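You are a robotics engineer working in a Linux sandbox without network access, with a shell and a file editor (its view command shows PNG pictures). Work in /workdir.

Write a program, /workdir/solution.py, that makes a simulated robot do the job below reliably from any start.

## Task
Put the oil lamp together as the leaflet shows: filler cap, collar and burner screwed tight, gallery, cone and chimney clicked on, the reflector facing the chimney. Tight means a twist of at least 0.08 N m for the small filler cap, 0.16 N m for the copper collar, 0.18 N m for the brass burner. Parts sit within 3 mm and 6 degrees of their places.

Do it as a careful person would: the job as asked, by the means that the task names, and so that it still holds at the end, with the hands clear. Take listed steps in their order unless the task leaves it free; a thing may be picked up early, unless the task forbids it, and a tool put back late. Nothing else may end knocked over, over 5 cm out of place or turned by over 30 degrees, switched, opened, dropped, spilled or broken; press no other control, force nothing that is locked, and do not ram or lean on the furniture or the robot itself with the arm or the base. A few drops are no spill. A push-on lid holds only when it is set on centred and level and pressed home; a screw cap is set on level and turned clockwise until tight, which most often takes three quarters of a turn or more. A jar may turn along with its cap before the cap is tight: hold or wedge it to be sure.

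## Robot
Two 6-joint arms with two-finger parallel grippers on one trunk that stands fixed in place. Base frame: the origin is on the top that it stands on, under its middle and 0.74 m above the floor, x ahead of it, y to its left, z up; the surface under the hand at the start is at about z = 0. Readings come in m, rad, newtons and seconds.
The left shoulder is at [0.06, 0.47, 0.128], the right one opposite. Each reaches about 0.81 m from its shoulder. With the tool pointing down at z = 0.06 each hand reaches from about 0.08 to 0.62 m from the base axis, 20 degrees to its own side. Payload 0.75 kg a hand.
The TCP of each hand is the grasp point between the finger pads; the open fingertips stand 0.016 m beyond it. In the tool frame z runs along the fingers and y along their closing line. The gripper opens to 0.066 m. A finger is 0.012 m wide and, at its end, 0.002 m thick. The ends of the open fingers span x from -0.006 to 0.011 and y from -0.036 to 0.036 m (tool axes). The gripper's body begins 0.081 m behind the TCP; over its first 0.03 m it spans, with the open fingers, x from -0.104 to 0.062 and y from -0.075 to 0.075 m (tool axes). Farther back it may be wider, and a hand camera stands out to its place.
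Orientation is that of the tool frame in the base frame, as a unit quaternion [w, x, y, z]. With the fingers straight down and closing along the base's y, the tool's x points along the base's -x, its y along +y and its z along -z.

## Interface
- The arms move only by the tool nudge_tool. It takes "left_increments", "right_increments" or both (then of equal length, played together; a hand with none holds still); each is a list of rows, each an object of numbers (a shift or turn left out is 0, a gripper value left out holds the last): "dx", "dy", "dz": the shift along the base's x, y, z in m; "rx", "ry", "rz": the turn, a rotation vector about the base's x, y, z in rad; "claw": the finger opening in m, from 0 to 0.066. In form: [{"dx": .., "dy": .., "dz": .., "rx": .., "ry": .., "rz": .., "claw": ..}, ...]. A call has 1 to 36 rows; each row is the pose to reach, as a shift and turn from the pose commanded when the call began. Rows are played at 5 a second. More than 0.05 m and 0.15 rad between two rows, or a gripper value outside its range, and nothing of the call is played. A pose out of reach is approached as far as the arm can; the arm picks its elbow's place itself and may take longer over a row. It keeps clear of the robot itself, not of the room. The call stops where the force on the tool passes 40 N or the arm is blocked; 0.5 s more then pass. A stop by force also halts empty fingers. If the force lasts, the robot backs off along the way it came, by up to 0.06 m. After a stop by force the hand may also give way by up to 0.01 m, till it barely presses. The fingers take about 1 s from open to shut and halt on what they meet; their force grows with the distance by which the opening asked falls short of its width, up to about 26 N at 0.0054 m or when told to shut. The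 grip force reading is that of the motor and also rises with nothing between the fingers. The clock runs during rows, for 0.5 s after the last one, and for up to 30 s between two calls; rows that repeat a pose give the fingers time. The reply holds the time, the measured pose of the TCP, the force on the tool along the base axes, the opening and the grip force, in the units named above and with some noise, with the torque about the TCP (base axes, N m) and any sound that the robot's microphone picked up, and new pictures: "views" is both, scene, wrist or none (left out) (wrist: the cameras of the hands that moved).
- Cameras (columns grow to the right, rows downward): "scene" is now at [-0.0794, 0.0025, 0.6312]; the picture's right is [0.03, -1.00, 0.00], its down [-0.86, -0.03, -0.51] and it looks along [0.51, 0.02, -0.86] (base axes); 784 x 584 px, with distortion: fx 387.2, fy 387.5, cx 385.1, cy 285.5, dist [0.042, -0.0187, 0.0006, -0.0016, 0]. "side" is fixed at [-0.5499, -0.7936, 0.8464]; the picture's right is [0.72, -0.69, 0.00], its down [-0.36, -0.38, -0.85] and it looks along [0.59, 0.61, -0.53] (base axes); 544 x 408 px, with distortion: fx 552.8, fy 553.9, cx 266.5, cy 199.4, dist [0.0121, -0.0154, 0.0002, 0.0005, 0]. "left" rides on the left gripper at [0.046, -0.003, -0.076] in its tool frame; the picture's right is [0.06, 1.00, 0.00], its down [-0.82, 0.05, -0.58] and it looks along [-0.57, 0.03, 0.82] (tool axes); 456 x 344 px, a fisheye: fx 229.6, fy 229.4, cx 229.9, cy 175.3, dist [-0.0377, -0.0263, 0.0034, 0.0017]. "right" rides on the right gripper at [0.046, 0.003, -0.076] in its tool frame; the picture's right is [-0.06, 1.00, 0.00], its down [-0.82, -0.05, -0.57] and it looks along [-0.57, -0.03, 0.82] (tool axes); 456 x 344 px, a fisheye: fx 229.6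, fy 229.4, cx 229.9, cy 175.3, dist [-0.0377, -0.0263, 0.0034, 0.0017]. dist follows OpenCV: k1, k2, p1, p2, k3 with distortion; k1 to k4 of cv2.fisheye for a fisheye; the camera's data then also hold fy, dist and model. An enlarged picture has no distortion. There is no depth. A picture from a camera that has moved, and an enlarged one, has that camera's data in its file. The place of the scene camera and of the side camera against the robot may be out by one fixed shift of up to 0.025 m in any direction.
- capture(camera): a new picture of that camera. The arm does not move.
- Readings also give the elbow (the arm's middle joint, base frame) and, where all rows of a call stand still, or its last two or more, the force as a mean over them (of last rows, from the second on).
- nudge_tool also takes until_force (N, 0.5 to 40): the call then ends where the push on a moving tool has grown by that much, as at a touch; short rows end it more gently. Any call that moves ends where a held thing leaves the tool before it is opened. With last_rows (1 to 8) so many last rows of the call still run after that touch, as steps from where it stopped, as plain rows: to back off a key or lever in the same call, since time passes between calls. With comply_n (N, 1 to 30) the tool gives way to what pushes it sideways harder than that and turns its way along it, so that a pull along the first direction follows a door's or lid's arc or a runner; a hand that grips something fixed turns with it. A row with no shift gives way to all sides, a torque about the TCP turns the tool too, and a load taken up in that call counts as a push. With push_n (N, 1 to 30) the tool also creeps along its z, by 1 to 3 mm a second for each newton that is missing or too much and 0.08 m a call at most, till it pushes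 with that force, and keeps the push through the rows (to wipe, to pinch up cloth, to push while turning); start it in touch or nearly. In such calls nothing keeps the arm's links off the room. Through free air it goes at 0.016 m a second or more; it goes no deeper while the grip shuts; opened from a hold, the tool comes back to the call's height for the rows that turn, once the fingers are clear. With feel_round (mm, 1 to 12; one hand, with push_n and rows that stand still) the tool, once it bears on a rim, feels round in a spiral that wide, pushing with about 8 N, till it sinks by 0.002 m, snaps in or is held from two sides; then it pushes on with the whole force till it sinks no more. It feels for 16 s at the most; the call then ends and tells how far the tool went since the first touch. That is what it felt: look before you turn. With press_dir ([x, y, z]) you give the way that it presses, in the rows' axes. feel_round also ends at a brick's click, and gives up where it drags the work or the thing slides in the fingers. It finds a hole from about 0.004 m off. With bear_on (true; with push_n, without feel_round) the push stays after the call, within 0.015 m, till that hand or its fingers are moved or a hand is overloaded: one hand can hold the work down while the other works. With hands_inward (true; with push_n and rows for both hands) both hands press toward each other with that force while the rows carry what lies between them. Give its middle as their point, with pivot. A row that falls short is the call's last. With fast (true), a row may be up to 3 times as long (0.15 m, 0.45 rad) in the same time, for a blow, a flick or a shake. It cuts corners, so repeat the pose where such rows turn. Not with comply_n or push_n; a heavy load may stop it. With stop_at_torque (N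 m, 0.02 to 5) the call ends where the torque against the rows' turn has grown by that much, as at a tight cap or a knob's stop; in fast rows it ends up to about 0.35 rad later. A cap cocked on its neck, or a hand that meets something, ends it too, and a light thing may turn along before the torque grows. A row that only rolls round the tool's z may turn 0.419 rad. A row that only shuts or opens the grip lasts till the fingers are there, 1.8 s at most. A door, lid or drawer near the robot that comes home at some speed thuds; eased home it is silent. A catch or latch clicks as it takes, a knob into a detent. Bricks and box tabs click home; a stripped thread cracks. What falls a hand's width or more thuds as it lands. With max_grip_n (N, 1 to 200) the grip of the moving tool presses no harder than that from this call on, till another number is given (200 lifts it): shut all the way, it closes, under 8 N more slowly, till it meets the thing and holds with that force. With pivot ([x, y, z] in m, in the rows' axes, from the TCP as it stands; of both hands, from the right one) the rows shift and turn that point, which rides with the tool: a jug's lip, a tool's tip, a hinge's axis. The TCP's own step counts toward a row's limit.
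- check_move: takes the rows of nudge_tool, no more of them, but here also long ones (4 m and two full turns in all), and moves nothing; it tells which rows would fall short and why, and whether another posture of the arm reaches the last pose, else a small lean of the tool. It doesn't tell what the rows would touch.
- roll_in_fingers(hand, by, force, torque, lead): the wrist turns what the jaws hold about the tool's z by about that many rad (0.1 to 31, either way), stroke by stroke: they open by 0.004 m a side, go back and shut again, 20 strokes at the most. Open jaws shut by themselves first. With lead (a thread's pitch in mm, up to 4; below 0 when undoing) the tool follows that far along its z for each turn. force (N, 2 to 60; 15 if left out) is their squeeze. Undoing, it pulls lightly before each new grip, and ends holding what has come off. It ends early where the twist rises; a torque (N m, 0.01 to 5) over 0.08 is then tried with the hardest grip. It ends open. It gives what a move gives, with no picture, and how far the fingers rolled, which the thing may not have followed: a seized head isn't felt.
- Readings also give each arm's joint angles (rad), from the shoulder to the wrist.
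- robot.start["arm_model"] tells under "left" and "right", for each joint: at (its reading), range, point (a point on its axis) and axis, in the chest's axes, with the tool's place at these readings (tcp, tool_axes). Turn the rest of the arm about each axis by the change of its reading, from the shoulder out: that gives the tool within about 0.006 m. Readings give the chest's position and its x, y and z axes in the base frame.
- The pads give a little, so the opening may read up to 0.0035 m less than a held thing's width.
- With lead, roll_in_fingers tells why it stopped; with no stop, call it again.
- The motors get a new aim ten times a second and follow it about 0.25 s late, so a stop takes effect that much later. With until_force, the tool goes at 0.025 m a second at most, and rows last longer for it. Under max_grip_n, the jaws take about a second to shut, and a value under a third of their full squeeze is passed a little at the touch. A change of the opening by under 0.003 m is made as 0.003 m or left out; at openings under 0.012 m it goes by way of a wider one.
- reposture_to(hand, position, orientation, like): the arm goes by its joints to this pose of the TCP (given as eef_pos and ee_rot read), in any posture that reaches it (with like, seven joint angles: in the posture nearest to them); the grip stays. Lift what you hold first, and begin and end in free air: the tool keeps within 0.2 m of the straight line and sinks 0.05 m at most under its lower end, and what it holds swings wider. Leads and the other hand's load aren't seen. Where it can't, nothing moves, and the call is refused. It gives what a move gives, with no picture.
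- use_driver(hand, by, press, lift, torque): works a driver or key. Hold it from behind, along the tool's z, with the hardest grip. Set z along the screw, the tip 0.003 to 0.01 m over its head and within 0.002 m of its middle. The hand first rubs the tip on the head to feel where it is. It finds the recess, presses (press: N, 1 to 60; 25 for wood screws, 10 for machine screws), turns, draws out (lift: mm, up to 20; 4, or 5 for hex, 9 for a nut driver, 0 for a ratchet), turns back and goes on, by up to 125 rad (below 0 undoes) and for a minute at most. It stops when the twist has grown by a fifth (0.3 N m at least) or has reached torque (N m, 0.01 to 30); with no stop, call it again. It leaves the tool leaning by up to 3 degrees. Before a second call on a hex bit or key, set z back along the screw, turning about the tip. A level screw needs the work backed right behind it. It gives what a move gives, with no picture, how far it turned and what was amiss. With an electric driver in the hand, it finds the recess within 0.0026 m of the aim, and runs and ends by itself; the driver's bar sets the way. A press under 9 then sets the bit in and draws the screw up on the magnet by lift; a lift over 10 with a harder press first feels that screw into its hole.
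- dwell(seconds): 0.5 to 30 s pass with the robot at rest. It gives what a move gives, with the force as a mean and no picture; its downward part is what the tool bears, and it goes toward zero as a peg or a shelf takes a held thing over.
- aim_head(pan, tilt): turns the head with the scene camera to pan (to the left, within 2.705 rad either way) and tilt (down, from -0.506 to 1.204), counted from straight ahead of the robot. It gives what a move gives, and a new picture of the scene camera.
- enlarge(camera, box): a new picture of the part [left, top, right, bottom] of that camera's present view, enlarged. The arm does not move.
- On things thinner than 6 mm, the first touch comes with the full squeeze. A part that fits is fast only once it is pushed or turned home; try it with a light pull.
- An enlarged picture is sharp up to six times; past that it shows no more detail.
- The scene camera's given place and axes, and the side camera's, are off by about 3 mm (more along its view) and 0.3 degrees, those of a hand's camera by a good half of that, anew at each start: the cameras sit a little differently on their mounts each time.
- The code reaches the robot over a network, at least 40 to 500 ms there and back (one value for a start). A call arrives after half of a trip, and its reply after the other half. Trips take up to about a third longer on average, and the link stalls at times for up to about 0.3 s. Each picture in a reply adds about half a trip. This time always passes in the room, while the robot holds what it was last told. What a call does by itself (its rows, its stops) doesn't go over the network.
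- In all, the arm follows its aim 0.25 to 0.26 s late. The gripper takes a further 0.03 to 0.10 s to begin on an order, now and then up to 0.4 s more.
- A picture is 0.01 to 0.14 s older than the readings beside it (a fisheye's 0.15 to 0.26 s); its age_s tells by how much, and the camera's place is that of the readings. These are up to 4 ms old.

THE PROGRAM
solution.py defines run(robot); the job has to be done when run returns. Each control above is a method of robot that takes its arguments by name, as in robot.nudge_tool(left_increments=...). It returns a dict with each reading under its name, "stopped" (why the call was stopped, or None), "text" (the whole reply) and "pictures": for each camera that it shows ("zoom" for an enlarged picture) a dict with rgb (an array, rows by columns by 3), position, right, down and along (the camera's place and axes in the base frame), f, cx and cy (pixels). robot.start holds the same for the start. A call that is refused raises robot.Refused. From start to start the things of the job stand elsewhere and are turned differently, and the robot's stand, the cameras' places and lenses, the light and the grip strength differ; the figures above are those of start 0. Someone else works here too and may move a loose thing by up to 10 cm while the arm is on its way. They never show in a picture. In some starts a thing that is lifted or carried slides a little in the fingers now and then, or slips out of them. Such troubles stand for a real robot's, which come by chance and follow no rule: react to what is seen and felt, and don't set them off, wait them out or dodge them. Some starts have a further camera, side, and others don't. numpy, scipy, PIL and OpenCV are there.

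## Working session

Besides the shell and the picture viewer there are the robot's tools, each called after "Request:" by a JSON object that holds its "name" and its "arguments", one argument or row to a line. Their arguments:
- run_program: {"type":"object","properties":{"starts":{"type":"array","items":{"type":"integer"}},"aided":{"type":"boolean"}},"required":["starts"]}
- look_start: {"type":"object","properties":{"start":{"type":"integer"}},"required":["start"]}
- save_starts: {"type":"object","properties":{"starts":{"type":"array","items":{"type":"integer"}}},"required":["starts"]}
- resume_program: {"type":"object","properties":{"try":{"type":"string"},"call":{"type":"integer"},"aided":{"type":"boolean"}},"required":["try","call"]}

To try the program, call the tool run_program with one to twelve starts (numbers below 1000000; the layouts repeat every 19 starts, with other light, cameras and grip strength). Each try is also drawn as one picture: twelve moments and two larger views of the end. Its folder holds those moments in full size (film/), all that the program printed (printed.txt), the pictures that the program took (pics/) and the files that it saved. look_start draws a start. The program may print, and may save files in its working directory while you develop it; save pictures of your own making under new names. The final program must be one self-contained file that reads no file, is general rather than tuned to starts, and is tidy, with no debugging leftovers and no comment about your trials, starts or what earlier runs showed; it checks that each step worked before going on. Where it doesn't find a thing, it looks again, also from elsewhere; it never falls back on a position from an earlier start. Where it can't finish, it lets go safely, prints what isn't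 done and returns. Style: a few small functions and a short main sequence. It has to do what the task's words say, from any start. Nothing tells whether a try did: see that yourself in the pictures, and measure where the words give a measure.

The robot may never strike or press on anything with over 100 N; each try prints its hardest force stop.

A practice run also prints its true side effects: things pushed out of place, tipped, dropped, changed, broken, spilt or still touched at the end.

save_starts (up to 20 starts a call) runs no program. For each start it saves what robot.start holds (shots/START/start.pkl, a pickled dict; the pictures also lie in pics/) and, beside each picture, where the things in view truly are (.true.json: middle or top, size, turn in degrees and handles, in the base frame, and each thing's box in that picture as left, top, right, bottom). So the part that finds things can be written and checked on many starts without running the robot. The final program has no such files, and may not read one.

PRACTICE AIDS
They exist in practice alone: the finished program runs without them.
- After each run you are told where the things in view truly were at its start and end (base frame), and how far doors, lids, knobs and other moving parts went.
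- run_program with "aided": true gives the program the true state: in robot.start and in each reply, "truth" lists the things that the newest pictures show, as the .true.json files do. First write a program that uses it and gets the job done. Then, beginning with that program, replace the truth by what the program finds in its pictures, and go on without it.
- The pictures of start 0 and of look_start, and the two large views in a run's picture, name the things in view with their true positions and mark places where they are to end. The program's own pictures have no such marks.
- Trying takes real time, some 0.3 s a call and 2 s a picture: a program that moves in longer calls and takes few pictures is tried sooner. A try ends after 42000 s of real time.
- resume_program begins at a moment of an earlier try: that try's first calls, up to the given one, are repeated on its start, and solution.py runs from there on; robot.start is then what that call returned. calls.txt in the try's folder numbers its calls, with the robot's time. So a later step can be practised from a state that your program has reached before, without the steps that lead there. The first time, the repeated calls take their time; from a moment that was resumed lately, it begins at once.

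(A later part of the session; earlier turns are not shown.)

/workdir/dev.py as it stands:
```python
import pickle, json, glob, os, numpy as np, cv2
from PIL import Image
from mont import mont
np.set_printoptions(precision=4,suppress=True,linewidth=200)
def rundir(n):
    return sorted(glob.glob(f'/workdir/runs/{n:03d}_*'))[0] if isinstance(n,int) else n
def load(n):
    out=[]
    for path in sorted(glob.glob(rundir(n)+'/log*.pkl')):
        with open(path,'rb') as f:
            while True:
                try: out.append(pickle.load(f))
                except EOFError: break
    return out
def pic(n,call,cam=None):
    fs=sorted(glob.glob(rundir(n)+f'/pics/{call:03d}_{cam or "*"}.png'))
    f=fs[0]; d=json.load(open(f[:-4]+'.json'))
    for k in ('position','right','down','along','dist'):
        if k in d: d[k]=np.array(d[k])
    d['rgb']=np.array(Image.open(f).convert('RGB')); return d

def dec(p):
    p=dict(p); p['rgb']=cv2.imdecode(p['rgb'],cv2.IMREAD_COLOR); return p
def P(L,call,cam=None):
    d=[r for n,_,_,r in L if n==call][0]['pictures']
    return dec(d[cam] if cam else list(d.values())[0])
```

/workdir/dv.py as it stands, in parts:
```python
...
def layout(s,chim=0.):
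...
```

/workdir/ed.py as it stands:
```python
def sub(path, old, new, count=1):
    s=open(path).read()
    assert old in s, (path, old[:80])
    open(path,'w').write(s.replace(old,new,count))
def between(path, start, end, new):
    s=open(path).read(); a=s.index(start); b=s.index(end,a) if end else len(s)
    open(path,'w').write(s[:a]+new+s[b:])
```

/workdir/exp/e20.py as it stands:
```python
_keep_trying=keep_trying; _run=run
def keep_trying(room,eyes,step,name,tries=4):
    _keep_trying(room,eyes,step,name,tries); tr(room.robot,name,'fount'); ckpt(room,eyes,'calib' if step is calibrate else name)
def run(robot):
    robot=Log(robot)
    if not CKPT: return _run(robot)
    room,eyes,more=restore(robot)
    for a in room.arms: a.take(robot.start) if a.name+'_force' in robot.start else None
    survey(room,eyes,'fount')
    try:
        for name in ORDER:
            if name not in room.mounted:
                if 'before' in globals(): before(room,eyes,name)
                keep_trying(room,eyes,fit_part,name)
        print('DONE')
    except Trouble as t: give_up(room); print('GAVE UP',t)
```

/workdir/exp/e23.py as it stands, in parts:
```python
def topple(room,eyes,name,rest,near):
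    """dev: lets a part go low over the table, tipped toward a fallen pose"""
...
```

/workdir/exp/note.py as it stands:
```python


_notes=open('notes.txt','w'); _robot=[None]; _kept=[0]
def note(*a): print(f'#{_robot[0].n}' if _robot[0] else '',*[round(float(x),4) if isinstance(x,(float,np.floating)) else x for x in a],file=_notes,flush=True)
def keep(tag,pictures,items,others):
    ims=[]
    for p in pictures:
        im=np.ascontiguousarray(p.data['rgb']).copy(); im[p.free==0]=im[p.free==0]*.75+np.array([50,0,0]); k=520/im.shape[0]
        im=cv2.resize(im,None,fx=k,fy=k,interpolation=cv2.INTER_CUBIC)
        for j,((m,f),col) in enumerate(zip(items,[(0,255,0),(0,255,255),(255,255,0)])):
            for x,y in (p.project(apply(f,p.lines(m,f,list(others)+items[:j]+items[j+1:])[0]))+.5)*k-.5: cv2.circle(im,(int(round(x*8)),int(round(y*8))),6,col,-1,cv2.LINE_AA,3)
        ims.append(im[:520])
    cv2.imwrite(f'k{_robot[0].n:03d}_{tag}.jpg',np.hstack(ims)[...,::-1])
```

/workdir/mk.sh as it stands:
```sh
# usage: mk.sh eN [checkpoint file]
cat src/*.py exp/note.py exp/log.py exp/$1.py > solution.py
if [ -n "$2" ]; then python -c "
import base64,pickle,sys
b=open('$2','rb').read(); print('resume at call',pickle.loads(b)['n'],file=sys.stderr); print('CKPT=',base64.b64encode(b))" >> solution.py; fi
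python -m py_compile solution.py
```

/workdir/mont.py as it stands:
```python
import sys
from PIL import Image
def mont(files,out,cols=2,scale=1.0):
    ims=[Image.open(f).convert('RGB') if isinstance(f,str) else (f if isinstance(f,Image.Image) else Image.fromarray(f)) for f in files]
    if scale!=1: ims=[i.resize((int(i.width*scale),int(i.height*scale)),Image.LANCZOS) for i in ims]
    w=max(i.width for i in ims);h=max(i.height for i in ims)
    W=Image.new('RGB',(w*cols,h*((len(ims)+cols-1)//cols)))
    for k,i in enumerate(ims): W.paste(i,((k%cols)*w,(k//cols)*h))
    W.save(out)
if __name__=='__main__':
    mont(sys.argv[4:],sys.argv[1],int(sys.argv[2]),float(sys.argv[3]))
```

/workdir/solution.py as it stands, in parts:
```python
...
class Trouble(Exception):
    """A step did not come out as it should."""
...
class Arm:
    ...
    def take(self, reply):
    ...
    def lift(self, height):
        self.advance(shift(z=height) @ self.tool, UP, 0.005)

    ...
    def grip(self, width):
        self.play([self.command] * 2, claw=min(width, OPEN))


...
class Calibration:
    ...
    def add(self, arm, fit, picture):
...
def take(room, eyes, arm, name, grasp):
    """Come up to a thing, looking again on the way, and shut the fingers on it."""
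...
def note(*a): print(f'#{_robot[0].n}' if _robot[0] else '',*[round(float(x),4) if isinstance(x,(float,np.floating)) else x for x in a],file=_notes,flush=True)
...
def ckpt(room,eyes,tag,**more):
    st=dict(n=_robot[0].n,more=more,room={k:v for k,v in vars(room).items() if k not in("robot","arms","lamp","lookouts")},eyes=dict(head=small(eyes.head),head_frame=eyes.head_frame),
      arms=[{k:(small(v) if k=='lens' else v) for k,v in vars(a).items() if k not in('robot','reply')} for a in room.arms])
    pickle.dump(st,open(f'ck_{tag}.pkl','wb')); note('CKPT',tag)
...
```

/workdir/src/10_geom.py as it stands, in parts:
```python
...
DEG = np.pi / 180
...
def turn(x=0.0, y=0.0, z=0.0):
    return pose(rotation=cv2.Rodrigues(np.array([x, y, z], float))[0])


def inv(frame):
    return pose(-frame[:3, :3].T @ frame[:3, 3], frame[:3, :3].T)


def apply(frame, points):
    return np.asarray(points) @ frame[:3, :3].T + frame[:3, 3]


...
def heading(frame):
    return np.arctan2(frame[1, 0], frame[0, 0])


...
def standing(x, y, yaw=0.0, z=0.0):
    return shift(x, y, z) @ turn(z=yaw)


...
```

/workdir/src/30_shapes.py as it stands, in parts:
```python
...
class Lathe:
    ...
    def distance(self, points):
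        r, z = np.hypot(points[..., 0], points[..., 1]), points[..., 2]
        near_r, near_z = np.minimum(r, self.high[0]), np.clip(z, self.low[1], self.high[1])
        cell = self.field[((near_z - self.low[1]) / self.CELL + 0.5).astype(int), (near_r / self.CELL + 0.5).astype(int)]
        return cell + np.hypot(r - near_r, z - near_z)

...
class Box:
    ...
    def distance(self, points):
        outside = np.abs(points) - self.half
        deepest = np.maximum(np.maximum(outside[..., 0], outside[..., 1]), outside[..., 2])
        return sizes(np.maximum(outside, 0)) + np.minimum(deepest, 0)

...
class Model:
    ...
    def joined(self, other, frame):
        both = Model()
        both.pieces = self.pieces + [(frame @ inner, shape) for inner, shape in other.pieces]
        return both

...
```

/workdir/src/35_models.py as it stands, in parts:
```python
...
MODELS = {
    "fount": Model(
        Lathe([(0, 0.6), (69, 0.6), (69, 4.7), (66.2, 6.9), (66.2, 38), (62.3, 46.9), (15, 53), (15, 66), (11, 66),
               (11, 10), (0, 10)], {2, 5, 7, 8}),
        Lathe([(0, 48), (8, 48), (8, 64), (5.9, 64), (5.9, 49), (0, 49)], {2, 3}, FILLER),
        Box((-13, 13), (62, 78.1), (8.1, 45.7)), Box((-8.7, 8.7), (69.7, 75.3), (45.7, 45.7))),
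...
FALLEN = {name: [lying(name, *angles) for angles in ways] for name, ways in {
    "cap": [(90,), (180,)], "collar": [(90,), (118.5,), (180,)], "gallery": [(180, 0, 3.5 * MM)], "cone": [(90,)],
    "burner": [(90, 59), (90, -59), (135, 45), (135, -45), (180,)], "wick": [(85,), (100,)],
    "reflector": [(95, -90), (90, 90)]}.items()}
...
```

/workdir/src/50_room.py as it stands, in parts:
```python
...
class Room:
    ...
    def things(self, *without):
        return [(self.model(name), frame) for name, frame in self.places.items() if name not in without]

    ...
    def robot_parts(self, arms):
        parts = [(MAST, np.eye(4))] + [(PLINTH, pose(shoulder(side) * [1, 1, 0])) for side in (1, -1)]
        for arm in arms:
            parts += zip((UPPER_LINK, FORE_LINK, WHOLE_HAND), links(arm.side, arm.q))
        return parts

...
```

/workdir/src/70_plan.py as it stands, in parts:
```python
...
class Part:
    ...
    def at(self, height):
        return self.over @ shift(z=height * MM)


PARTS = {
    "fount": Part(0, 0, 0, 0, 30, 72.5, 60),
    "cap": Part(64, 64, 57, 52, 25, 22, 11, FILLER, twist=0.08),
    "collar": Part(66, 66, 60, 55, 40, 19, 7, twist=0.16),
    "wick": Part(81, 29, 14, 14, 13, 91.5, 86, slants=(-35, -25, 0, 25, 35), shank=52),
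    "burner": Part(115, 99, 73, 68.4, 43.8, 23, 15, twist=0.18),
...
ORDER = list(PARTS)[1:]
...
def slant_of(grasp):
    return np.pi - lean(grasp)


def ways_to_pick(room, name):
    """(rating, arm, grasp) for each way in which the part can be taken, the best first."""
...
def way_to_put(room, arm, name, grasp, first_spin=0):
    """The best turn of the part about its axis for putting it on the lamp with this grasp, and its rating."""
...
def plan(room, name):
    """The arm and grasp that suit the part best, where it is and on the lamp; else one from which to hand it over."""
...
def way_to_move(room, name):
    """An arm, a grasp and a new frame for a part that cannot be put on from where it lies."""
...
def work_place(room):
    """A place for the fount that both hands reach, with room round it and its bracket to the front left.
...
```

```bash
cd /workdir && grep -v ' settle \|  seen \| lamp ' runs/052_start120/notes.txt | cut -c1-150 | head -40
```

```text
#602 missing ['cone']
#606 missing []
#607 askew 0.4435 1.0
#607 in place cone 1.0 [  0.16   0.52   6.06 -13.01   5.68  -4.73]
#607 PICK cone left 12.0
#609 locate cone 0.9826 [ 2.47  0.01 -0.16 -0.5   0.31 -0.64]
#612 locate cone 1.0 [-0.1  -0.07 -0.05 -0.    0.02 -0.17]
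#616 at grasp [ 0.05  0.53 -1.59] [ 1.2 -0.5  2.2]
#617 grip cone 0.0291
#619 HOLD 0.6456 [-1.11  0.34 -0.3  -0.23  4.48 -0.11]
#621 LOOKOUTS 265 [(np.float64(-0.97), -34), (np.float64(-0.99), -124)]
#631    lower 111.5 [  0.12  -0.35 112.12] [-0.7 -0.1  2.3]
#653    lower 93.5 [-0.03  0.05 96.45] [1.3 0.8 8.9]
#661 press slant 0.0
#663 locate cone 0.9906 [ 1.27  0.1   0.88 -0.38 -0.08 -0.02]
#668 locate cone 0.9712 [-0.05 -0.26  0.22 -0.07  0.02 -0.02]
#673 touch p [222.06  29.   142.58] F [ 0.6 -1.2  2. ] M [ 0.18  0.01 -0.03] op 0.016 q6 -0.054
#674 10 p [221.77  27.95 141.42] F [-0.02  0.26 13.38] M [-0.1  -0.05 -0.01] op 0.016 q6 -0.052
#675 15 p [221.67  27.99 141.44] F [-0.56  1.32 14.5 ] M [0.07 0.01 0.02] op 0.016 q6 -0.052
#676 !! {'heard': 'snap'}
#676 20 p [221.46  28.56 140.7 ] F [ 1.06 -3.46 20.21] M [0.1  0.17 0.02] op 0.016 q6 -0.052
#685 missing []
#686 in place cone 0.9919 [-0.65 -0.06  1.29 -0.02 -0.14 -0.02]
#686 CKPT cone
```

```bash
cd /workdir && ls exp; cat > t27.py <<'E'
from dv import *
import dv,sys,time
dv.note=lambda *a:None
n=sys.argv[1]
for seed in range(int(sys.argv[2]),int(sys.argv[3])):
    rng=np.random.default_rng(seed); room=layout(seed%19); g,h=work_place(room); room.places['fount']=g
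    for m in ORDER[:ORDER.index(n)]:
        room.places.pop(m); room.in_holder.discard(m); room.lamp=room.lamp.joined(MODELS[m],PARTS[m].at(PARTS[m].seat))
    s=room.places.pop(n); room.in_holder.discard(n)
    for _ in range(500):
        k=rng.integers(2); rest=FALLEN[n][k]; a=rng.uniform(-3.14,3.14); d=rng.uniform(.08,.16)
        f=standing(*(s[:2,3]+d*np.array([np.cos(a),np.sin(a)])),a+rng.normal(0,.3))@rest
        if min(m.distance(apply(inv(p)@f,MODELS[n].skin)).min() for m,p in room.things()+room.robot_parts([]))>.003: break
    room.places[n]=f; t=time.time(); W=ways_to_pick(room,n); p=plan(room,n); tag=''
    if not p:
        try: room.places[n]=way_to_move(room,n)[2]; p=plan(room,n); tag='MOVE '
        except Trouble: tag='NONE'
    if p: tag+=f"{p[0].name} slant {slant_of(p[1])/DEG:.0f} h {p[1][2,3]*1e3:.0f} {'direct' if way_to_put(room,p[0],n,p[1]) else 'HAND'}"
    print(seed,k,f[:2,3],round(heading(f@turn(y=-np.pi/2))/DEG),len(W),tag,round(time.time()-t),flush=True)
E
(python t27.py reflector 0 10 >/tmp/a.txt & python t27.py reflector 10 20 > /tmp/b.txt; wait); cat /tmp/a.txt /tmp/b.txt
```

```text
base.py
e1.py
e10.py
e11.py
e12.py
e13.py
e14.py
e15.py
e16.py
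e17.py
e18.py
e19.py
e2.py
e20.py
e21.py
e22.py
e23.py
e24.py
e3.py
e30.py
e4.py
e5.py
e6.py
e7.py
e8.py
e9.py
kin.py
log.py
note.py
0 1 [0.27 0.31] 5 16 left slant 55 h 77 direct 0
1 1 [0.28 0.32] -155 16 left slant 55 h 77 direct 0
2 1 [0.39 0.23] -114 10 left slant 55 h 77 direct 0
3 0 [0.32 0.16] -5 12 left slant 90 h 72 HAND 1
4 1 [0.3  0.22] 15 16 left slant 55 h 77 direct 0
5 1 [0.23 0.25] -170 8 left slant 55 h 77 direct 0
6 0 [0.28 0.26] -158 12 left slant 110 h 68 HAND 1
7 1 [0.24 0.21] 128 6 left slant 70 h 75 direct 0
8 1 [0.29 0.08] -3 6 left slant 70 h 75 direct 0
9 0 [0.4  0.25] -65 12 left slant 90 h 72 HAND 1
10 1 [0.25 0.19] 124 3 left slant 70 h 75 direct 0
11 1 [0.25 0.27] -172 16 left slant 55 h 77 direct 0
12 0 [0.3  0.21] 0 12 MOVE right slant 110 h 27 HAND 3
13 1 [0.13 0.24] -121 16 left slant 90 h 72 direct 0
14 1 [0.43 0.24] 51 6 left slant 70 h 75 direct 0
15 0 [0.39 0.3 ] 23 12 left slant 90 h 72 HAND 1
16 0 [0.23 0.29] -111 12 left slant 90 h 72 HAND 1
17 1 [0.28 0.26] -144 16 left slant 55 h 77 direct 0
18 1 [0.38 0.12] 45 6 left slant 70 h 75 direct 0
19 0 [0.21 0.22] -58 5 left slant 90 h 72 HAND 0
```

```bash
cd /workdir && head -c 900 exp/e22.py; echo ------; head -c 700 exp/e23.py; cat > exp/e31.py <<'E'
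_lift_out=lift_out; _dropped=set()
DROP={'reflector':0.045}
def lift_out(room,eyes,arm,name,grasp):
    if name in DROP and name not in _dropped:
        _dropped.add(name); room.came_from=room.places[name]; take(room,eyes,arm,name,grasp); room.in_holder.discard(name); arm.lift(DROP[name])
        arm.grip(arm.opening+.02); room.robot.dwell(seconds=2); arm.load=None; note('DROPPED'); raise Trouble('dropped for practice')
    _lift_out(room,eyes,arm,name,grasp)
_pick_up=pick_up
def pick_up(room,eyes,name):
    if name in _dropped: ckpt(room,eyes,'fallen%d'%room.robot.n)
    return _pick_up(room,eyes,name)
E
cat exp/e20.py >> exp/e31.py; sh mk.sh e31 runs/051_start123/ck_chimney.pkl; cp solution.py hist/053.py
```

```text
def topple(room,eyes,name,rest,near):
    """dev: lets a part go low over the table, tipped toward a fallen pose"""
    arm=pick_up(room,eyes,name); held=arm.load[1]; best=[]
    for x,y,yaw,spin,tip in room.random.uniform([.1,-.3,-3.2,-3.2,.9],[.42,.4,3.2,3.2,1.5],(4000,5)):
        f=standing(x,y,yaw)@turn(y=tip)@turn(z=spin if name=='wick' else near); f[2,3]+=.004-apply(f,MODELS[name].skin)[:,2].min()
        t=f@inv(held); flat=standing(x,y,yaw)@turn(y=np.pi/2)@turn(z=near)
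        if min(m.distance(apply(inv(p),apply(flat,MODELS[name].skin))).min() for m,p in room.things()+room.robot_parts([]))>.03:
            r=rate(room,arm,[t,t@BACK_OFF,shift(z=.05)@t],name,())
            if r is not None and apply(t,hand(.04).skin)[:,2].min()>.004: best.append((r+3*tip,f))
    f=max(best,key=lambda b:b[0])[1]; note('TOPPLE',name,f[:3,3],lean(f)/DEG)
    room.move(arm,shift(z=.05)@f@inv(held));------
def topple(room,eyes,name,rest,near):
    """dev: lets a part go low over the table, tipped toward a fallen pose"""
    arm=pick_up(room,eyes,name); held=arm.load[1]; best=[]
    for x,y,yaw,spin,tip in room.random.uniform([.1,-.3,-3.2,-3.2,.9],[.42,.4,3.2,3.2,1.5],(4000,5)):
        f=standing(x,y,yaw)@turn(y=tip)@turn(z=spin if name=='wick' else near); f[2,3]+=.004-apply(f,MODELS[name].skin)[:,2].min()
        t=f@inv(held); flat=standing(x,y,yaw)@turn(y=np.pi/2)@turn(z=near)
        if min(m.distance(apply(inv(p),apply(flat,MODELS[name].skin))).min() for m,p in room.things()+room.robot_parts([]))>.03:
            r=rate(room,arm,[t,t@BACK_OFF,shift(z=.05)@t],name,())
            if r is nresume at call 711
```

Request:
{"name": "resume_program", "arguments": {
  "try": "051_start123",
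  "call": 711
}}

```text
start 123: the program ran to its end; ended at 1597 s after 72 calls; force stops 0; side effects: none; picture: runs/053_start123/film.png
truly, at the start (base frame, m): lamp fount middle [0.334, 0.103, 0.033], turned -48.0 degrees; lamp wick middle [0.39, 0.365, 0.056], turned -73.0 degrees; tin reflector middle [0.405, 0.292, 0.097], turned -73.0 degrees; small filler cap middle [0.112, 0.175, 0.01], turned -65.0 degrees; copper collar middle [0.079, 0.264, 0.013], turned -71.0 degrees; brass burner middle [0.391, -0.109, 0.017], turned 27.0 degrees; pronged gallery middle [0.22, -0.065, 0.007], turned 153.0 degrees; flame cone middle [0.246, -0.17, 0.016], turned -2.0 degrees; glass chimney middle [0.358, -0.26, 0.034], turned 124.0 degrees; wick holder middle [0.403, 0.32, 0.023], turned -73.0 degrees; leaflet middle [0.602, -0.006, 0.133], turned -96.0 degrees; leaflet middle [0.53, -0.731, 0.133], turned 0.0 degrees
truly, at the end (base frame, m): lamp fount middle [0.165, 0.048, 0.033], turned -56.0 degrees; lamp wick middle [0.161, 0.046, 0.064], turned -175.0 degrees; tin reflector middle [0.216, 0.081, 0.106], turned -56.0 degrees; small filler cap middle [0.122, 0.079, 0.062], turned -78.0 degrees; copper collar middle [0.161, 0.046, 0.068], turned -69.0 degrees; brass burner middle [0.165, 0.051, 0.085], turned 59.0 degrees; pronged gallery middle [0.161, 0.046, 0.099], turned 153.0 degrees; flame cone middle [0.161, 0.046, 0.111], turned 58.0 degrees; glass chimney middle [0.161, 0.046, 0.17], turned -39.0 degrees; wick holder middle [0.403, 0.32, 0.023], turned -73.0 degrees; leaflet middle [0.53, -0.731, 0.133], turned 0.0 degrees
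reflector: dropped for practice
DONE
```

```bash
cd /workdir && grep -v ' settle \|  seen \| lamp ' runs/053_start123/notes.txt | cut -c1-150 | head -30; sed -n '/^def topple/,$p' exp/e23.py | tail -n +10 | head -20
```

```text
#714 missing []
#714 PICK reflector left 42.0
#716 locate reflector 0.9591 [-0.08 -0.19 -0.01 -0.08  0.03  0.02]
#719 locate reflector 0.9697 [-0.02 -0.03 -0.   -0.01  0.01 -0.02]
#721 at grasp [ 0.53 -0.22 -0.26] [ 6.7 -2.1 -1. ]
#722 grip reflector 0.015
#724 !! {'heard': 'thud'}
#725 DROPPED
#725 TROUBLE reflector dropped for practice
#734 askew 0.0049 0.0735
#734 in place reflector 0.0049 [ 0.08 -0.18  0.    0.01  0.01  0.51]
#735 missing []
#735 CKPT fallen735
#735 PICK reflector left 70.0
#737 locate reflector 0.9375 [-1.69 -0.72  4.4   0.19 -1.27  0.06]
#739 locate reflector 0.9389 [-0.09 -0.06 -0.69  0.07  0.29  0.08]
#741 at grasp [ 0.59 -0.7   0.16] [ 0.4 -0.7  2.1]
#742 grip reflector 0.0152
#744 HOLD 1.0 [ 0.38 -0.8   1.57  0.34 -0.71 -0.39]
#746 LOOKOUTS 205 [(np.float64(-0.93), -42), (np.float64(-1.12), -122)]
#765    lower 37.1764 [-0.39 -0.74 38.37] [-0.1 -0.5  0.8]
#766    lower 24.3382 [ 0.54  0.16 24.46] [ 1.2 -0.5  1.5]
#767    lower 11.5 [ 0.01 -0.38 14.43] [1.7 1.3 5.2]
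#782 missing []
#783 askew 0.5547 0.0435
#783 in place reflector 0.5547 [ 0.35 -0.7  -2.52  1.36 -1.23 -0.6 ]
#783 CKPT reflector
    f=max(best,key=lambda b:b[0])[1]; note('TOPPLE',name,f[:3,3],lean(f)/DEG)
    room.move(arm,shift(z=.05)@f@inv(held)); arm.settle(f@inv(held),within=.002); arm.grip(.04); arm.load=None; arm.back_off()
    room.upset.add(name); survey(room,eyes,name); ckpt(room,eyes,'t_'+name)
_keep_trying=keep_trying; _run=run
def keep_trying(room,eyes,step,name,tries=4):
    _keep_trying(room,eyes,step,name,tries); tr(room.robot,name,'fount'); ckpt(room,eyes,'calib' if step is calibrate else name)
def run(robot):
    robot=Log(robot)
    if not CKPT: return _run(robot)
    room,eyes,more=restore(robot)
    for a in room.arms: a.take(robot.start) if a.name+'_force' in robot.start else None
    survey(room,eyes,'fount')
    try:
        for name in ORDER:
            if name not in room.mounted:
                if 'before' in globals(): before(room,eyes,name)
                keep_trying(room,eyes,fit_part,name)
        print('DONE')
    except Trouble as t: give_up(room); print('GAVE UP',t)
def before(room,eyes,name):
```

```bash
cd /workdir && sed -n '/^def topple/,/^_keep_trying/p' exp/e23.py | head -n -1 > exp/e32.py; cat >> exp/e32.py <<'E'
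def before(room,eyes,name):
    if name=='reflector' and name not in room.upset: topple(room,eyes,name,None,-np.pi/2)
E
cat exp/e20.py >> exp/e32.py; sh mk.sh e32 runs/051_start123/ck_chimney.pkl; cp solution.py hist/054.py
```

```text
resume at call 711
```

Request:
{"name": "resume_program", "arguments": {
  "try": "051_start123",
  "call": 711
}}

```text
start 123: the program crashed; ended at 1470 s after 12 calls; force stops 0; side effects: lamp reflector is still touched; picture: runs/054_start123/film.png
truly, at the start (base frame, m): lamp fount middle [0.334, 0.103, 0.033], turned -48.0 degrees; lamp wick middle [0.39, 0.365, 0.056], turned -73.0 degrees; tin reflector middle [0.405, 0.292, 0.097], turned -73.0 degrees; small filler cap middle [0.112, 0.175, 0.01], turned -65.0 degrees; copper collar middle [0.079, 0.264, 0.013], turned -71.0 degrees; brass burner middle [0.391, -0.109, 0.017], turned 27.0 degrees; pronged gallery middle [0.22, -0.065, 0.007], turned 153.0 degrees; flame cone middle [0.246, -0.17, 0.016], turned -2.0 degrees; glass chimney middle [0.358, -0.26, 0.034], turned 124.0 degrees; wick holder middle [0.403, 0.32, 0.023], turned -73.0 degrees; leaflet middle [0.602, -0.006, 0.133], turned -96.0 degrees; leaflet middle [0.53, -0.731, 0.133], turned 0.0 degrees
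truly, at the end (base frame, m): lamp fount middle [0.165, 0.048, 0.033], turned -56.0 degrees; tin reflector middle [0.404, 0.291, 0.156], turned -73.0 degrees; small filler cap middle [0.122, 0.079, 0.062], turned -78.0 degrees; copper collar middle [0.161, 0.046, 0.068], turned -69.0 degrees; brass burner middle [0.165, 0.051, 0.085], turned 58.0 degrees; pronged gallery middle [0.161, 0.046, 0.099], turned 152.0 degrees; flame cone middle [0.161, 0.046, 0.111], turned 58.0 degrees; glass chimney middle [0.161, 0.046, 0.17], turned -39.0 degrees; wick holder middle [0.402, 0.32, 0.023], turned -73.0 degrees; leaflet middle [0.602, -0.006, 0.133], turned -96.0 degrees; leaflet middle [0.53, -0.731, 0.133], turned 0.0 degrees
Traceback (most recent call last):
  File "solution.py", line 1957, in run
    if 'before' in globals(): before(room,eyes,name)
                              ~~~~~~^^^^^^^^^^^^^^^^
  File "solution.py", line 1944, in before
    if name=='reflector' and name not in room.upset: topple(room,eyes,name,None,-np.pi/2)
                                                     ~~~~~~^^^^^^^^^^^^^^^^^^^^^^^^^^^^^^
  File "solution.py", line 1940, in topple
    f=max(best,key=lambda b:b[0])[1]; note('TOPPLE',name,f[:3,3],lean(f)/DEG)
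      ~~~^^^^^^^^^^^^^^^^^^^^^^^^
ValueError: max() iterable argument is empty
```

```bash
cd /workdir && python - <<'E'
from ed import *
sub('exp/e32.py',"arm=pick_up(room,eyes,name);","_,arm,g=next(w for w in ways_to_pick(room,name) if w[2][1,2]>.3 or (w[2][2,3]>.12)); note('g',g); lift_out(room,eyes,arm,name,g);")
E
python - <<'E'
from dv import *
import dv
dv.note=lambda *a:None
for s in (114,115,116,118,119,122,123,127,129):
    st=pickle.load(open(f'runs/051_start{s}/ck_chimney.pkl','rb')); room=layout(0); vars(room).update(st['room'])
    W=ways_to_pick(room,'reflector'); print(s,st['n'],[(a.name,round(g[1,2],2),round(g[2,3],2)) for r,a,g in W if g[1,2]>.3 or g[2,3]>.12][:3])
E
```

```text
114 799 [('left', np.float64(0.25), np.float64(0.18)), ('left', np.float64(0.25), np.float64(0.18)), ('right', np.float64(0.25), np.float64(0.16))]
115 709 [('left', np.float64(0.25), np.float64(0.17)), ('left', np.float64(0.25), np.float64(0.18)), ('left', np.float64(0.25), np.float64(0.18))]
116 844 [('left', np.float64(0.25), np.float64(0.17)), ('left', np.float64(0.25), np.float64(0.18)), ('left', np.float64(0.25), np.float64(0.18))]
118 745 [('left', np.float64(0.25), np.float64(0.16)), ('left', np.float64(0.25), np.float64(0.17)), ('left', np.float64(0.25), np.float64(0.16))]
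119 784 [('left', np.float64(0.25), np.float64(0.18)), ('left', np.float64(0.25), np.float64(0.18)), ('left', np.float64(0.25), np.float64(0.18))]
122 694 [('right', np.float64(0.25), np.float64(0.18)), ('left', np.float64(0.25), np.float64(0.18)), ('right', np.float64(0.25), np.float64(0.18))]
123 711 [('left', np.float64(0.25), np.float64(0.18)), ('left', np.float64(0.25), np.float64(0.18)), ('left', np.float64(0.25), np.float64(0.18))]
127 877 [('left', np.float64(0.25), np.float64(0.17)), ('left', np.float64(0.25), np.float64(0.18)), ('left', np.float64(0.25), np.float64(0.17))]
129 734 [('left', np.float64(0.25), np.float64(0.18)), ('left', np.float64(0.25), np.float64(0.18)), ('left', np.float64(0.25), np.float64(0.18))]
```

```bash
cd /workdir && sed -i 's/\[.1,-.3,-3.2,-3.2,.9\],\[.42,.4,3.2,3.2,1.5\]/[.1,-.3,-3.2,-3.2,.5],[.42,.4,3.2,3.2,1.5]/' exp/e32.py && sh mk.sh e32 runs/051_start123/ck_chimney.pkl; cp solution.py hist/055.py
```

```text
resume at call 711
```

Request:
{"name": "resume_program", "arguments": {
  "try": "051_start123",
  "call": 711
}}

```text
start 123: the program ran to its end; ended at 1651 s after 90 calls; force stops 0; side effects: none; picture: runs/055_start123/film.png
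truly, at the start (base frame, m): lamp fount middle [0.334, 0.103, 0.033], turned -48.0 degrees; lamp wick middle [0.39, 0.365, 0.056], turned -73.0 degrees; tin reflector middle [0.405, 0.292, 0.097], turned -73.0 degrees; small filler cap middle [0.112, 0.175, 0.01], turned -65.0 degrees; copper collar middle [0.079, 0.264, 0.013], turned -71.0 degrees; brass burner middle [0.391, -0.109, 0.017], turned 27.0 degrees; pronged gallery middle [0.22, -0.065, 0.007], turned 153.0 degrees; flame cone middle [0.246, -0.17, 0.016], turned -2.0 degrees; glass chimney middle [0.358, -0.26, 0.034], turned 124.0 degrees; wick holder middle [0.403, 0.32, 0.023], turned -73.0 degrees; leaflet middle [0.602, -0.006, 0.133], turned -96.0 degrees; leaflet middle [0.53, -0.731, 0.133], turned 0.0 degrees
truly, at the end (base frame, m): lamp fount middle [0.165, 0.048, 0.033], turned -56.0 degrees; lamp wick middle [0.161, 0.046, 0.064], turned -176.0 degrees; tin reflector middle [0.215, 0.082, 0.106], turned -56.0 degrees; small filler cap middle [0.122, 0.079, 0.062], turned -78.0 degrees; copper collar middle [0.161, 0.046, 0.068], turned -69.0 degrees; brass burner middle [0.165, 0.051, 0.085], turned 58.0 degrees; pronged gallery middle [0.161, 0.046, 0.099], turned 152.0 degrees; flame cone middle [0.161, 0.046, 0.111], turned 58.0 degrees; glass chimney middle [0.161, 0.046, 0.17], turned -39.0 degrees; wick holder middle [0.413, 0.321, 0.023], turned -72.0 degrees; leaflet middle [0.53, -0.731, 0.133], turned 0.0 degrees
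DONE
```

```bash
cd /workdir && grep -v ' settle \|  seen [^r]\| lamp [lr]' runs/055_start123/notes.txt | cut -c1-150 | head -60
```

```text
#714 missing []
#714 g [[-0.87  0.13 -0.48  0.02]
 [ 0.    0.97  0.25 -0.01]
 [ 0.5   0.22 -0.84  0.18]
 [ 0.    0.    0.    1.  ]]
#716 locate reflector 0.7778 [-0.32  0.11  0.07  0.09  0.13 -0.07]
#718 locate reflector 0.7914 [-0.36  0.07  0.01  0.05  0.13  0.  ]
#720 at grasp [-0.15 -0.22 -0.41] [ 4.5 -4.1 -0.5]
#721 grip reflector 0.0046
#722 TOPPLE reflector [0.26 0.33 0.01] 73.8801
#732 askew 0.0049 0.078
#732 in place reflector 0.0049 [-0.03  0.03 -0.   -0.01 -0.01 -0.28]
#733   seen reflector 0.6235 True [261.29 324.77  11.35] -11.5879 95.0282 [55, -42]
#733 missing []
#733 CKPT t_reflector
#733 PICK reflector left 110.0
#735 locate reflector 0.9053 [ 4.67 -1.09  3.24 -1.03 -0.22  2.07]
#737 locate reflector 0.8963 [ 0.2  -0.11  0.04  0.28  0.24  0.09]
#739 at grasp [-0.03  0.35  1.2 ] [ 0.4 -1.9  2. ]
#740 grip reflector 0.015
#742 HOLD 0.9485 [-0.02 -0.6   0.36 -0.2   0.25  0.13]
#744 HOLD 0.927 [-0.34  0.1   0.65  0.39  0.1   0.15]
#746 locate reflector 0.7424 [-2.64  1.97  2.33  0.18  0.36  0.82]
#748 locate reflector 0.7245 [-0.26 -2.81  0.73 -0.27  0.27 -0.3 ]
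#750 at grasp [-1.01 -0.83 -0.89] [-0.2 -0.3  2.4]
#751 grip reflector 0.0039
#757 LOOKOUTS 344 [(np.float64(-0.91), 56), (np.float64(-1.03), 149)]
#763   part 0.8955 moved [-1.79  9.13 10.84 -4.73  0.73  2.07] on lamp [-7.31 15.79 76.95] 3.8792
#770   part 0.7903 moved [ 0.41  2.03 -0.39 -0.58  0.13 -0.59] on lamp [ 0.92  2.56 55.41] 0.797
#776   part 0.8023 moved [-0.3   0.27  0.21 -0.17  0.03  0.24] on lamp [-0.87  0.03 55.04] 0.1546
#782   part 0.8155 moved [-0.1   0.67 -0.53 -0.11 -0.09 -0.53] on lamp [ 0.31  0.47 51.15] 0.551
#783    lower 37.9314 [ 0.56 -0.64 37.8 ] [1.5 0.  0.3]
#784    lower 24.7157 [ 0.62 -0.73 23.73] [-0.2  0.3  0.1]
#785    lower 11.5 [-1.27  1.21 14.65] [-0.4  0.8  4.1]
#790   part 0.8129 moved [ 0.2  -1.7  -0.22 -0.03 -0.06  1.38] on lamp [-1.43 -0.51 14.71] 0.5783
#800 missing []
#801 in place reflector 0.6444 [-0.43 -0.73 -2.81  0.89 -1.04 -0.97]
#801 CKPT reflector
```

```bash
cd /workdir && sed -i "s/^DROP=.*/DROP={'cap':.035,'collar':.04,'wick':.045,'burner':.035,'gallery':.04,'cone':.04,'chimney':.045,'reflector':.034}/" exp/e31.py && sh mk.sh e31; cp solution.py hist/056.py
```

```text
(no output)
```

Request:
{"name": "run_program", "arguments": {
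  "starts": [117,121,124,125,131,132]
}}

```text
start 117: the program ran to its end; ended at 1255 s after 552 calls; force stops 0; side effects: none; picture: runs/056_start117/film.png
truly, at the start (base frame, m): lamp fount middle [0.236, -0.032, 0.033], turned -129.0 degrees; lamp wick middle [0.3, 0.214, 0.056], turned -90.0 degrees; tin reflector middle [0.293, 0.14, 0.097], turned -90.0 degrees; small filler cap middle [0.185, 0.182, 0.01], turned 163.0 degrees; copper collar middle [0.204, 0.243, 0.013], turned -18.0 degrees; brass burner middle [-0.001, -0.124, 0.017], turned 149.0 degrees; pronged gallery middle [0.27, -0.252, 0.007], turned -78.0 degrees; flame cone middle [0.083, -0.249, 0.016], turned 136.0 degrees; glass chimney middle [0.38, -0.249, 0.031], turned -34.0 degrees; wick holder middle [0.3, 0.168, 0.023], turned -90.0 degrees; leaflet middle [0.568, -0.128, 0.133], turned -100.0 degrees
truly, at the end (base frame, m): lamp fount middle [0.199, -0.027, 0.033], turned -44.0 degrees; lamp wick middle [0.196, -0.031, 0.064], turned -87.0 degrees; tin reflector middle [0.292, 0.14, 0.097], turned -90.0 degrees; small filler cap middle [0.15, -0.006, 0.062], turned -120.0 degrees; copper collar middle [0.196, -0.03, 0.068], turned -163.0 degrees; brass burner middle [0.058, -0.033, 0.017], turned 83.0 degrees; pronged gallery middle [0.27, -0.252, 0.007], turned -78.0 degrees; flame cone middle [0.083, -0.249, 0.016], turned 136.0 degrees; glass chimney middle [0.38, -0.249, 0.031], turned -34.0 degrees; wick holder middle [0.3, 0.168, 0.023], turned -90.0 degrees
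cap: dropped for practice
collar: dropped for practice
wick: dropped for practice
burner: dropped for practice
burner: no hand can take the burner
burner: no hand can take the burner
burner: no hand can take the burner
Stopped: the step with the burner failed 4 times. Not done: burner, gallery, cone, chimney, reflector.

start 121: the program ran to its end; ended at 2066 s after 856 calls; force stops 0; side effects: none; picture: runs/056_start121/film.png
truly, at the start (base frame, m): lamp fount middle [0.36, -0.001, 0.033], turned 23.0 degrees; lamp wick middle [0.301, 0.274, 0.056], turned -95.0 degrees; tin reflector middle [0.288, 0.201, 0.097], turned -95.0 degrees; small filler cap middle [0.221, 0.354, 0.01], turned 169.0 degrees; copper collar middle [0.462, 0.318, 0.013], turned -49.0 degrees; brass burner middle [0.249, -0.163, 0.017], turned -102.0 degrees; pronged gallery middle [0.18, -0.026, 0.007], turned 70.0 degrees; flame cone middle [0.467, -0.14, 0.016], turned 102.0 degrees; glass chimney middle [0.252, -0.274, 0.034], turned -162.0 degrees; wick holder middle [0.297, 0.228, 0.023], turned -95.0 degrees; leaflet middle [0.628, 0.079, 0.133], turned -86.0 degrees
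truly, at the end (base frame, m): lamp fount middle [0.312, 0.0, 0.033], turned -34.0 degrees; lamp wick middle [0.31, -0.004, 0.064], turned -73.0 degrees; tin reflector middle [0.287, 0.201, 0.097], turned -94.0 degrees; small filler cap middle [0.261, 0.012, 0.062], turned 90.0 degrees; copper collar middle [0.31, -0.004, 0.068], turned 52.0 degrees; brass burner middle [0.307, -0.009, 0.086], turned -119.0 degrees; pronged gallery middle [0.31, -0.004, 0.099], turned -26.0 degrees; flame cone middle [0.121, 0.006, 0.015], turned 97.0 degrees; glass chimney middle [0.252, -0.274, 0.034], turned -162.0 degrees; wick holder middle [0.296, 0.228, 0.023], turned -94.0 degrees; leaflet middle [0.53, -0.731, 0.133], turned 0.0 degrees
cap: dropped for practice
collar: dropped for practice
wick: dropped for practice
burner: dropped for practice
gallery: dropped for practice
cone: dropped for practice
cone: no hand can bring the cone to the lamp
cone: no hand can bring the cone to the lamp
cone: no hand can bring the cone to the lamp
Stopped: the step with the cone failed 4 times. Not done: cone, chimney, reflector.

start 124: the program ran to its end; ended at 2182 s after 991 calls; force stops 0; side effects: none; picture: runs/056_start124/film.png
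truly, at the start (base frame, m): lamp fount middle [0.247, 0.004, 0.033], turned -60.0 degrees; lamp wick middle [0.298, 0.302, 0.056], turned -100.0 degrees; tin reflector middle [0.278, 0.23, 0.097], turned -100.0 degrees; small filler cap middle [0.054, 0.309, 0.01], turned 0.0 degrees; copper collar middle [0.111, 0.171, 0.013], turned 125.0 degrees; brass burner middle [0.079, -0.183, 0.017], turned -37.0 degrees; pronged gallery middle [0.181, -0.177, 0.007], turned 125.0 degrees; flame cone middle [0.151, -0.294, 0.016], turned 128.0 degrees; glass chimney middle [0.354, -0.219, 0.031], turned -108.0 degrees; leaflet middle [0.497, 0.129, 0.133], turned -101.0 degrees; wick holder middle [0.29, 0.256, 0.023], turned -100.0 degrees
truly, at the end (base frame, m): lamp fount middle [0.236, 0.007, 0.033], turned -43.0 degrees; lamp wick middle [0.233, 0.004, 0.063], turned -47.0 degrees; tin reflector middle [0.277, 0.051, 0.106], turned -43.0 degrees; small filler cap middle [0.187, 0.028, 0.062], turned -168.0 degrees; copper collar middle [0.233, 0.004, 0.068], turned 13.0 degrees; brass burner middle [0.231, -0.002, 0.085], turned -109.0 degrees; pronged gallery middle [0.233, 0.004, 0.099], turned 123.0 degrees; flame cone middle [0.233, 0.004, 0.111], turned 144.0 degrees; glass chimney middle [0.233, 0.004, 0.17], turned -63.0 degrees; wick holder middle [0.288, 0.256, 0.023], turned -100.0 degrees; leaflet middle [0.48, -0.781, 0.133], turned 0.0 degrees
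cap: dropped for practice
collar: dropped for practice
wick: dropped for practice
burner: dropped for practice
gallery: dropped for practice
cone: dropped for practice
chimney: dropped for practice
chimney: the right hand was stopped: stopped in row 16 (right hand): the held thing left the tool; the commanded pose is now the measured one
reflector: dropped for practice
The lamp is put together.

start 125: the program ran to its end; ended at 2015 s after 1007 calls; force stops 0; side effects: none; picture: runs/056_start125/film.png
truly, at the start (base frame, m): lamp fount middle [0.26, -0.036, 0.033], turned -40.0 degrees; lamp wick middle [0.281, 0.294, 0.056], turned -90.0 degrees; tin reflector middle [0.274, 0.22, 0.097], turned -90.0 degrees; small filler cap middle [0.129, 0.054, 0.01], turned -78.0 degrees; copper collar middle [0.181, 0.237, 0.013], turned 47.0 degrees; brass burner middle [0.248, -0.224, 0.017], turned 128.0 degrees; pronged gallery middle [0.126, -0.332, 0.007], turned -157.0 degrees; flame cone middle [0.113, -0.089, 0.016], turned 127.0 degrees; glass chimney middle [0.408, -0.323, 0.031], turned -92.0 degrees; wick holder middle [0.281, 0.248, 0.023], turned -90.0 degrees; leaflet middle [0.565, 0.062, 0.133], turned -72.0 degrees
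truly, at the end (base frame, m): lamp fount middle [0.253, -0.011, 0.033], turned -51.0 degrees; lamp wick middle [0.249, -0.014, 0.064], turned -39.0 degrees; tin reflector middle [0.3, 0.027, 0.106], turned -51.0 degrees; small filler cap middle [0.207, 0.017, 0.062], turned -125.0 degrees; copper collar middle [0.249, -0.013, 0.068], turned 151.0 degrees; brass burner middle [0.247, -0.008, 0.085], turned 111.0 degrees; pronged gallery middle [0.249, -0.013, 0.099], turned 166.0 degrees; flame cone middle [0.249, -0.013, 0.111], turned 139.0 degrees; glass chimney middle [0.249, -0.013, 0.17], turned 172.0 degrees; wick holder middle [0.279, 0.248, 0.023], turned -90.0 degrees
cap: dropped for practice
cap: the cap is not where it was
collar: dropped for practice
collar: the collar is not where it was
wick: dropped for practice
burner: dropped for practice
gallery: dropped for practice
cone: dropped for practice
chimney: dropped for practice
reflector: dropped for practice
The lamp is put together.

start 131: the program ran to its end; ended at 1989 s after 972 calls; force stops 0; side effects: none; picture: runs/056_start131/film.png
truly, at the start (base frame, m): lamp fount middle [0.28, 0.024, 0.033], turned -75.0 degrees; lamp wick middle [0.307, 0.312, 0.056], turned -77.0 degrees; tin reflector middle [0.317, 0.238, 0.097], turned -77.0 degrees; small filler cap middle [0.515, 0.232, 0.01], turned 41.0 degrees; copper collar middle [0.172, 0.224, 0.013], turned 97.0 degrees; brass burner middle [0.344, -0.126, 0.017], turned 121.0 degrees; pronged gallery middle [0.103, -0.145, 0.007], turned 96.0 degrees; flame cone middle [0.42, -0.084, 0.016], turned 36.0 degrees; glass chimney middle [0.33, -0.263, 0.031], turned -142.0 degrees; wick holder middle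 [0.318, 0.266, 0.023], turned -77.0 degrees; leaflet middle [0.585, -0.051, 0.133], turned -97.0 degrees
truly, at the end (base frame, m): lamp fount middle [0.257, 0.016, 0.033], turned -49.0 degrees; lamp wick middle [0.254, 0.013, 0.064], turned -88.0 degrees; tin reflector middle [0.303, 0.055, 0.106], turned -49.0 degrees; small filler cap middle [0.21, 0.041, 0.062], turned -118.0 degrees; copper collar middle [0.254, 0.013, 0.068], turned 85.0 degrees; brass burner middle [0.252, 0.018, 0.085], turned 108.0 degrees; pronged gallery middle [0.254, 0.013, 0.099], turned 87.0 degrees; flame cone middle [0.254, 0.013, 0.111], turned -82.0 degrees; glass chimney middle [0.254, 0.013, 0.17], turned -75.0 degrees; wick holder middle [0.315, 0.266, 0.023], turned -76.0 degrees
cap: dropped for practice
cap: the cap is not where it was
collar: the left hand was stopped: stopped in row 7 (left hand): the held thing left the tool; the commanded pose is now the measured one
wick: dropped for practice
burner: dropped for practice
gallery: dropped for practice
cone: dropped for practice
chimney: dropped for practice
reflector: dropped for practice
The lamp is put together.

start 132: the program ran to its end; ended at 2049 s after 992 calls; force stops 0; side effects: none; picture: runs/056_start132/film.png
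truly, at the start (base frame, m): lamp fount middle [0.339, -0.063, 0.033], turned 90.0 degrees; lamp wick middle [0.361, 0.167, 0.056], turned -97.0 degrees; tin reflector middle [0.344, 0.094, 0.097], turned -97.0 degrees; small filler cap middle [0.219, -0.069, 0.01], turned 153.0 degrees; copper collar middle [0.113, 0.034, 0.013], turned -30.0 degrees; brass burner middle [0.257, -0.331, 0.017], turned -85.0 degrees; pronged gallery middle [0.246, -0.212, 0.007], turned 113.0 degrees; flame cone middle [0.39, -0.341, 0.016], turned 91.0 degrees; glass chimney middle [0.056, -0.249, 0.034], turned -159.0 degrees; wick holder middle [0.355, 0.121, 0.023], turned -97.0 degrees; leaflet middle [0.586, -0.046, 0.133], turned -93.0 degrees
truly, at the end (base frame, m): lamp fount middle [0.208, 0.035, 0.033], turned -47.0 degrees; lamp wick middle [0.205, 0.032, 0.064], turned -158.0 degrees; tin reflector middle [0.253, 0.076, 0.106], turned -47.0 degrees; small filler cap middle [0.161, 0.06, 0.062], turned 118.0 degrees; copper collar middle [0.205, 0.032, 0.068], turned 73.0 degrees; brass burner middle [0.207, 0.027, 0.085], turned -67.0 degrees; pronged gallery middle [0.205, 0.032, 0.099], turned 121.0 degrees; flame cone middle [0.205, 0.032, 0.111], turned 157.0 degrees; glass chimney middle [0.205, 0.032, 0.17], turned -52.0 degrees
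cap: dropped for practice
collar: dropped for practice
wick: dropped for practice
burner: dropped for practice
gallery: dropped for practice
cone: the cone is not where it was
chimney: dropped for practice
reflector: dropped for practice
The lamp is put together.
```

```bash
cd /workdir; sed -n '/PICK burner/,$p' runs/056_start117/notes.txt | grep -v ' settle \|  seen [^b]\| lamp [lr]' | cut -c1-150 | head -16; echo; sed -n '/PICK cone/,$p' runs/056_start121/notes.txt | grep -v ' settle \|  seen [fh]\|seen chim\| lamp [lr]' | cut -c1-150 | head -40; ls runs/056_start117/k*seen.jpg | tail -2
```

```text
#473 PICK burner right 0.0
#475 locate burner 0.8705 [0.2  1.71 0.24 0.34 0.28 0.07]
#478 locate burner 0.832 [-0.17 -0.4   0.56 -0.03 -0.05  0.32]
#480 at grasp [ 0.25  0.83 -0.53] [0.5 1.  2.5]
#481 grip burner 0.0399
#484 DROPPED
#484 TROUBLE burner dropped for practice
#495   seen burner 0.0 False [-184.74 -546.56   22.67] -101.5159 89.9995 [-117, -61, -72, -77, -77, -78]
#496   seen burner 0.2093 True [ 198.76 -706.05   33.49] -36.2473 135.1724 [-88, -70, -61, -50, -49, -76]
#497   seen burner 0.6273 True [ 65.67 -33.48  33.47] 78.7079 135.0173 [-2, 6, 0, 23, 37, 0]
#497 missing []
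#497 CKPT fallen497
#499   seen burner 0.5373 True [ 66.07 -31.57  32.15] 79.31 136.2587 [-40, -17, -9, 11, 35, -43]
#501   seen burner 0.6873 True [ 67.35 -30.5   31.31] 80.1355 137.4756 [-18, 7, 9, 57, 74, -14]
#503   seen burner 0.6063 True [ 67.33 -31.2   30.86] 80.871 137.3489 [-26, -22, -25, 14, 46, -22]
#505   seen burner 0.6316 True [ 66.63 -29.43  31.73] 81.046 136.9418 [-12, -30, -18, 12, 40, -23]

#685 PICK cone right 0.0
#687 locate cone 0.8889 [ 0.92  2.08  1.96 -0.11 -0.5  -0.01]
#689 locate cone 0.8739 [-0.2   0.01 -0.09  0.1  -0.17  0.04]
#691 at grasp [ 0.26 -0.95 -0.45] [-0.3 -0.1  0.9]
#692 grip cone 0.0292
#695 DROPPED
#695 TROUBLE cone dropped for practice
#704   seen cone 0.8613 True [ 473.31 -157.55   16.1 ] -163.0244 89.9798 [-10, 63]
#704 missing []
#704 CKPT fallen704
#706   seen cone 0.8897 True [ 475.98 -155.5    16.53] 17.2383 90.0744 [-18, 67]
#708   seen cone 0.9485 True [ 475.65 -156.93   17.19] -161.5848 89.4714 [-2, 75]
#710   seen cone 0.9173 True [ 474.15 -155.7    17.38] -162.456 89.6928 [-1, 69]
#712   seen cone 0.9489 True [ 475.28 -157.6    17.32] -161.5637 89.1105 [-10, 75]
#714 MOVE cone [ 0.14 -0.    0.02]
#716 locate cone 0.7574 [ 1.67  1.19  0.05 -0.14  0.44 -0.99]
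#718 locate cone 0.7868 [-0.12 -0.24  0.09 -0.08  0.24 -0.09]
#721 at grasp [0.04 0.11 0.77] [0.1 0.1 2.2]
#722 grip cone 0.0289
#736   seen cone 0.8235 True [139.24   1.3   16.09] -173.6888 89.9633 [-8, 58]
#736 missing []
#738   seen cone 0.5106 True [140.58   4.51  16.28] -173.4605 89.8605 [-13, 10]
#740   seen cone 0.7128 True [141.66   1.98  16.53] 1.8989 90.2654 [-20, 29]
#742   seen cone 0.8469 True [141.46   3.18  16.67] 2.6909 90.4548 [-11, 44]
#744   seen cone 0.8529 True [140.37   1.97  16.86] -174.3919 89.4755 [-15, 62]
#746 PICK cone right 125.0
#748 locate cone 0.8118 [ 2.04 -2.46 -2.4   0.   -0.03 -0.57]
#750 locate cone 0.7326 [ 0.5  -0.44  0.15 -0.01  0.14 -0.12]
#755 at grasp [-1.98 -0.6  -0.99] [ 2.9  3.4 10.3]
#756 grip cone 0.0286
#758 HOLD 1.0 [-0.55  0.61  0.23  0.39  0.73  0.55]
#764 TROUBLE cone no hand can bring the cone to the lamp
#775   seen cone 0.5294 True [137.28   2.31  16.07] -176.2508 89.9538 [-10, 18]
#776   seen cone 0.3529 True [-115.24  378.68   16.  ] 179.8672 90.1194 [-41, -6]
#777   seen cone 0.4796 True [-115.21   88.69   16.  ] 179.7472 90.1152 [-24, 8]
#777 missing ['cone']
#779   seen cone 0.5294 True [137.3    2.25  16.06] -176.4905 89.9554 [-15, 18]
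#780   seen cone 0.3603 True [-115.24  379.16   16.  ] 179.8656 90.1194 [-41, -5]
#781   seen cone 0.4694 True [-115.21   88.92   16.  ] 179.746 90.1153 [-25, 7]
#782 askew 0.3065 0.352
runs/056_start117/k546_seen.jpg
runs/056_start117/k548_seen.jpg
```

```bash
cd /workdir && ls runs/056_start117/pics | grep scene | tail -2; python mont.py v/a.jpg 2 1 runs/056_start117/pics/$(ls runs/056_start117/pics | grep scene | tail -1) runs/056_start117/k501_seen.jpg; grep -E 'PICK cone|HOLD|TROUBLE|grip cone' runs/056_start121/notes.txt | tail -9 | cut -c1-140
```

```text
583_scene.json
583_scene.png
#764 TROUBLE cone no hand can bring the cone to the lamp
#798 PICK cone right 125.0
#805 grip cone 0.0286
#807 HOLD 1.0 [-0.14  0.8  -0.07  0.74  0.6   1.04]
#813 TROUBLE cone no hand can bring the cone to the lamp
#834 PICK cone right 125.0
#842 grip cone 0.0286
#844 HOLD 0.9615 [-0.02  0.61 -0.47  0.03  1.09  0.05]
#850 TROUBLE cone no hand can bring the cone to the lamp
```

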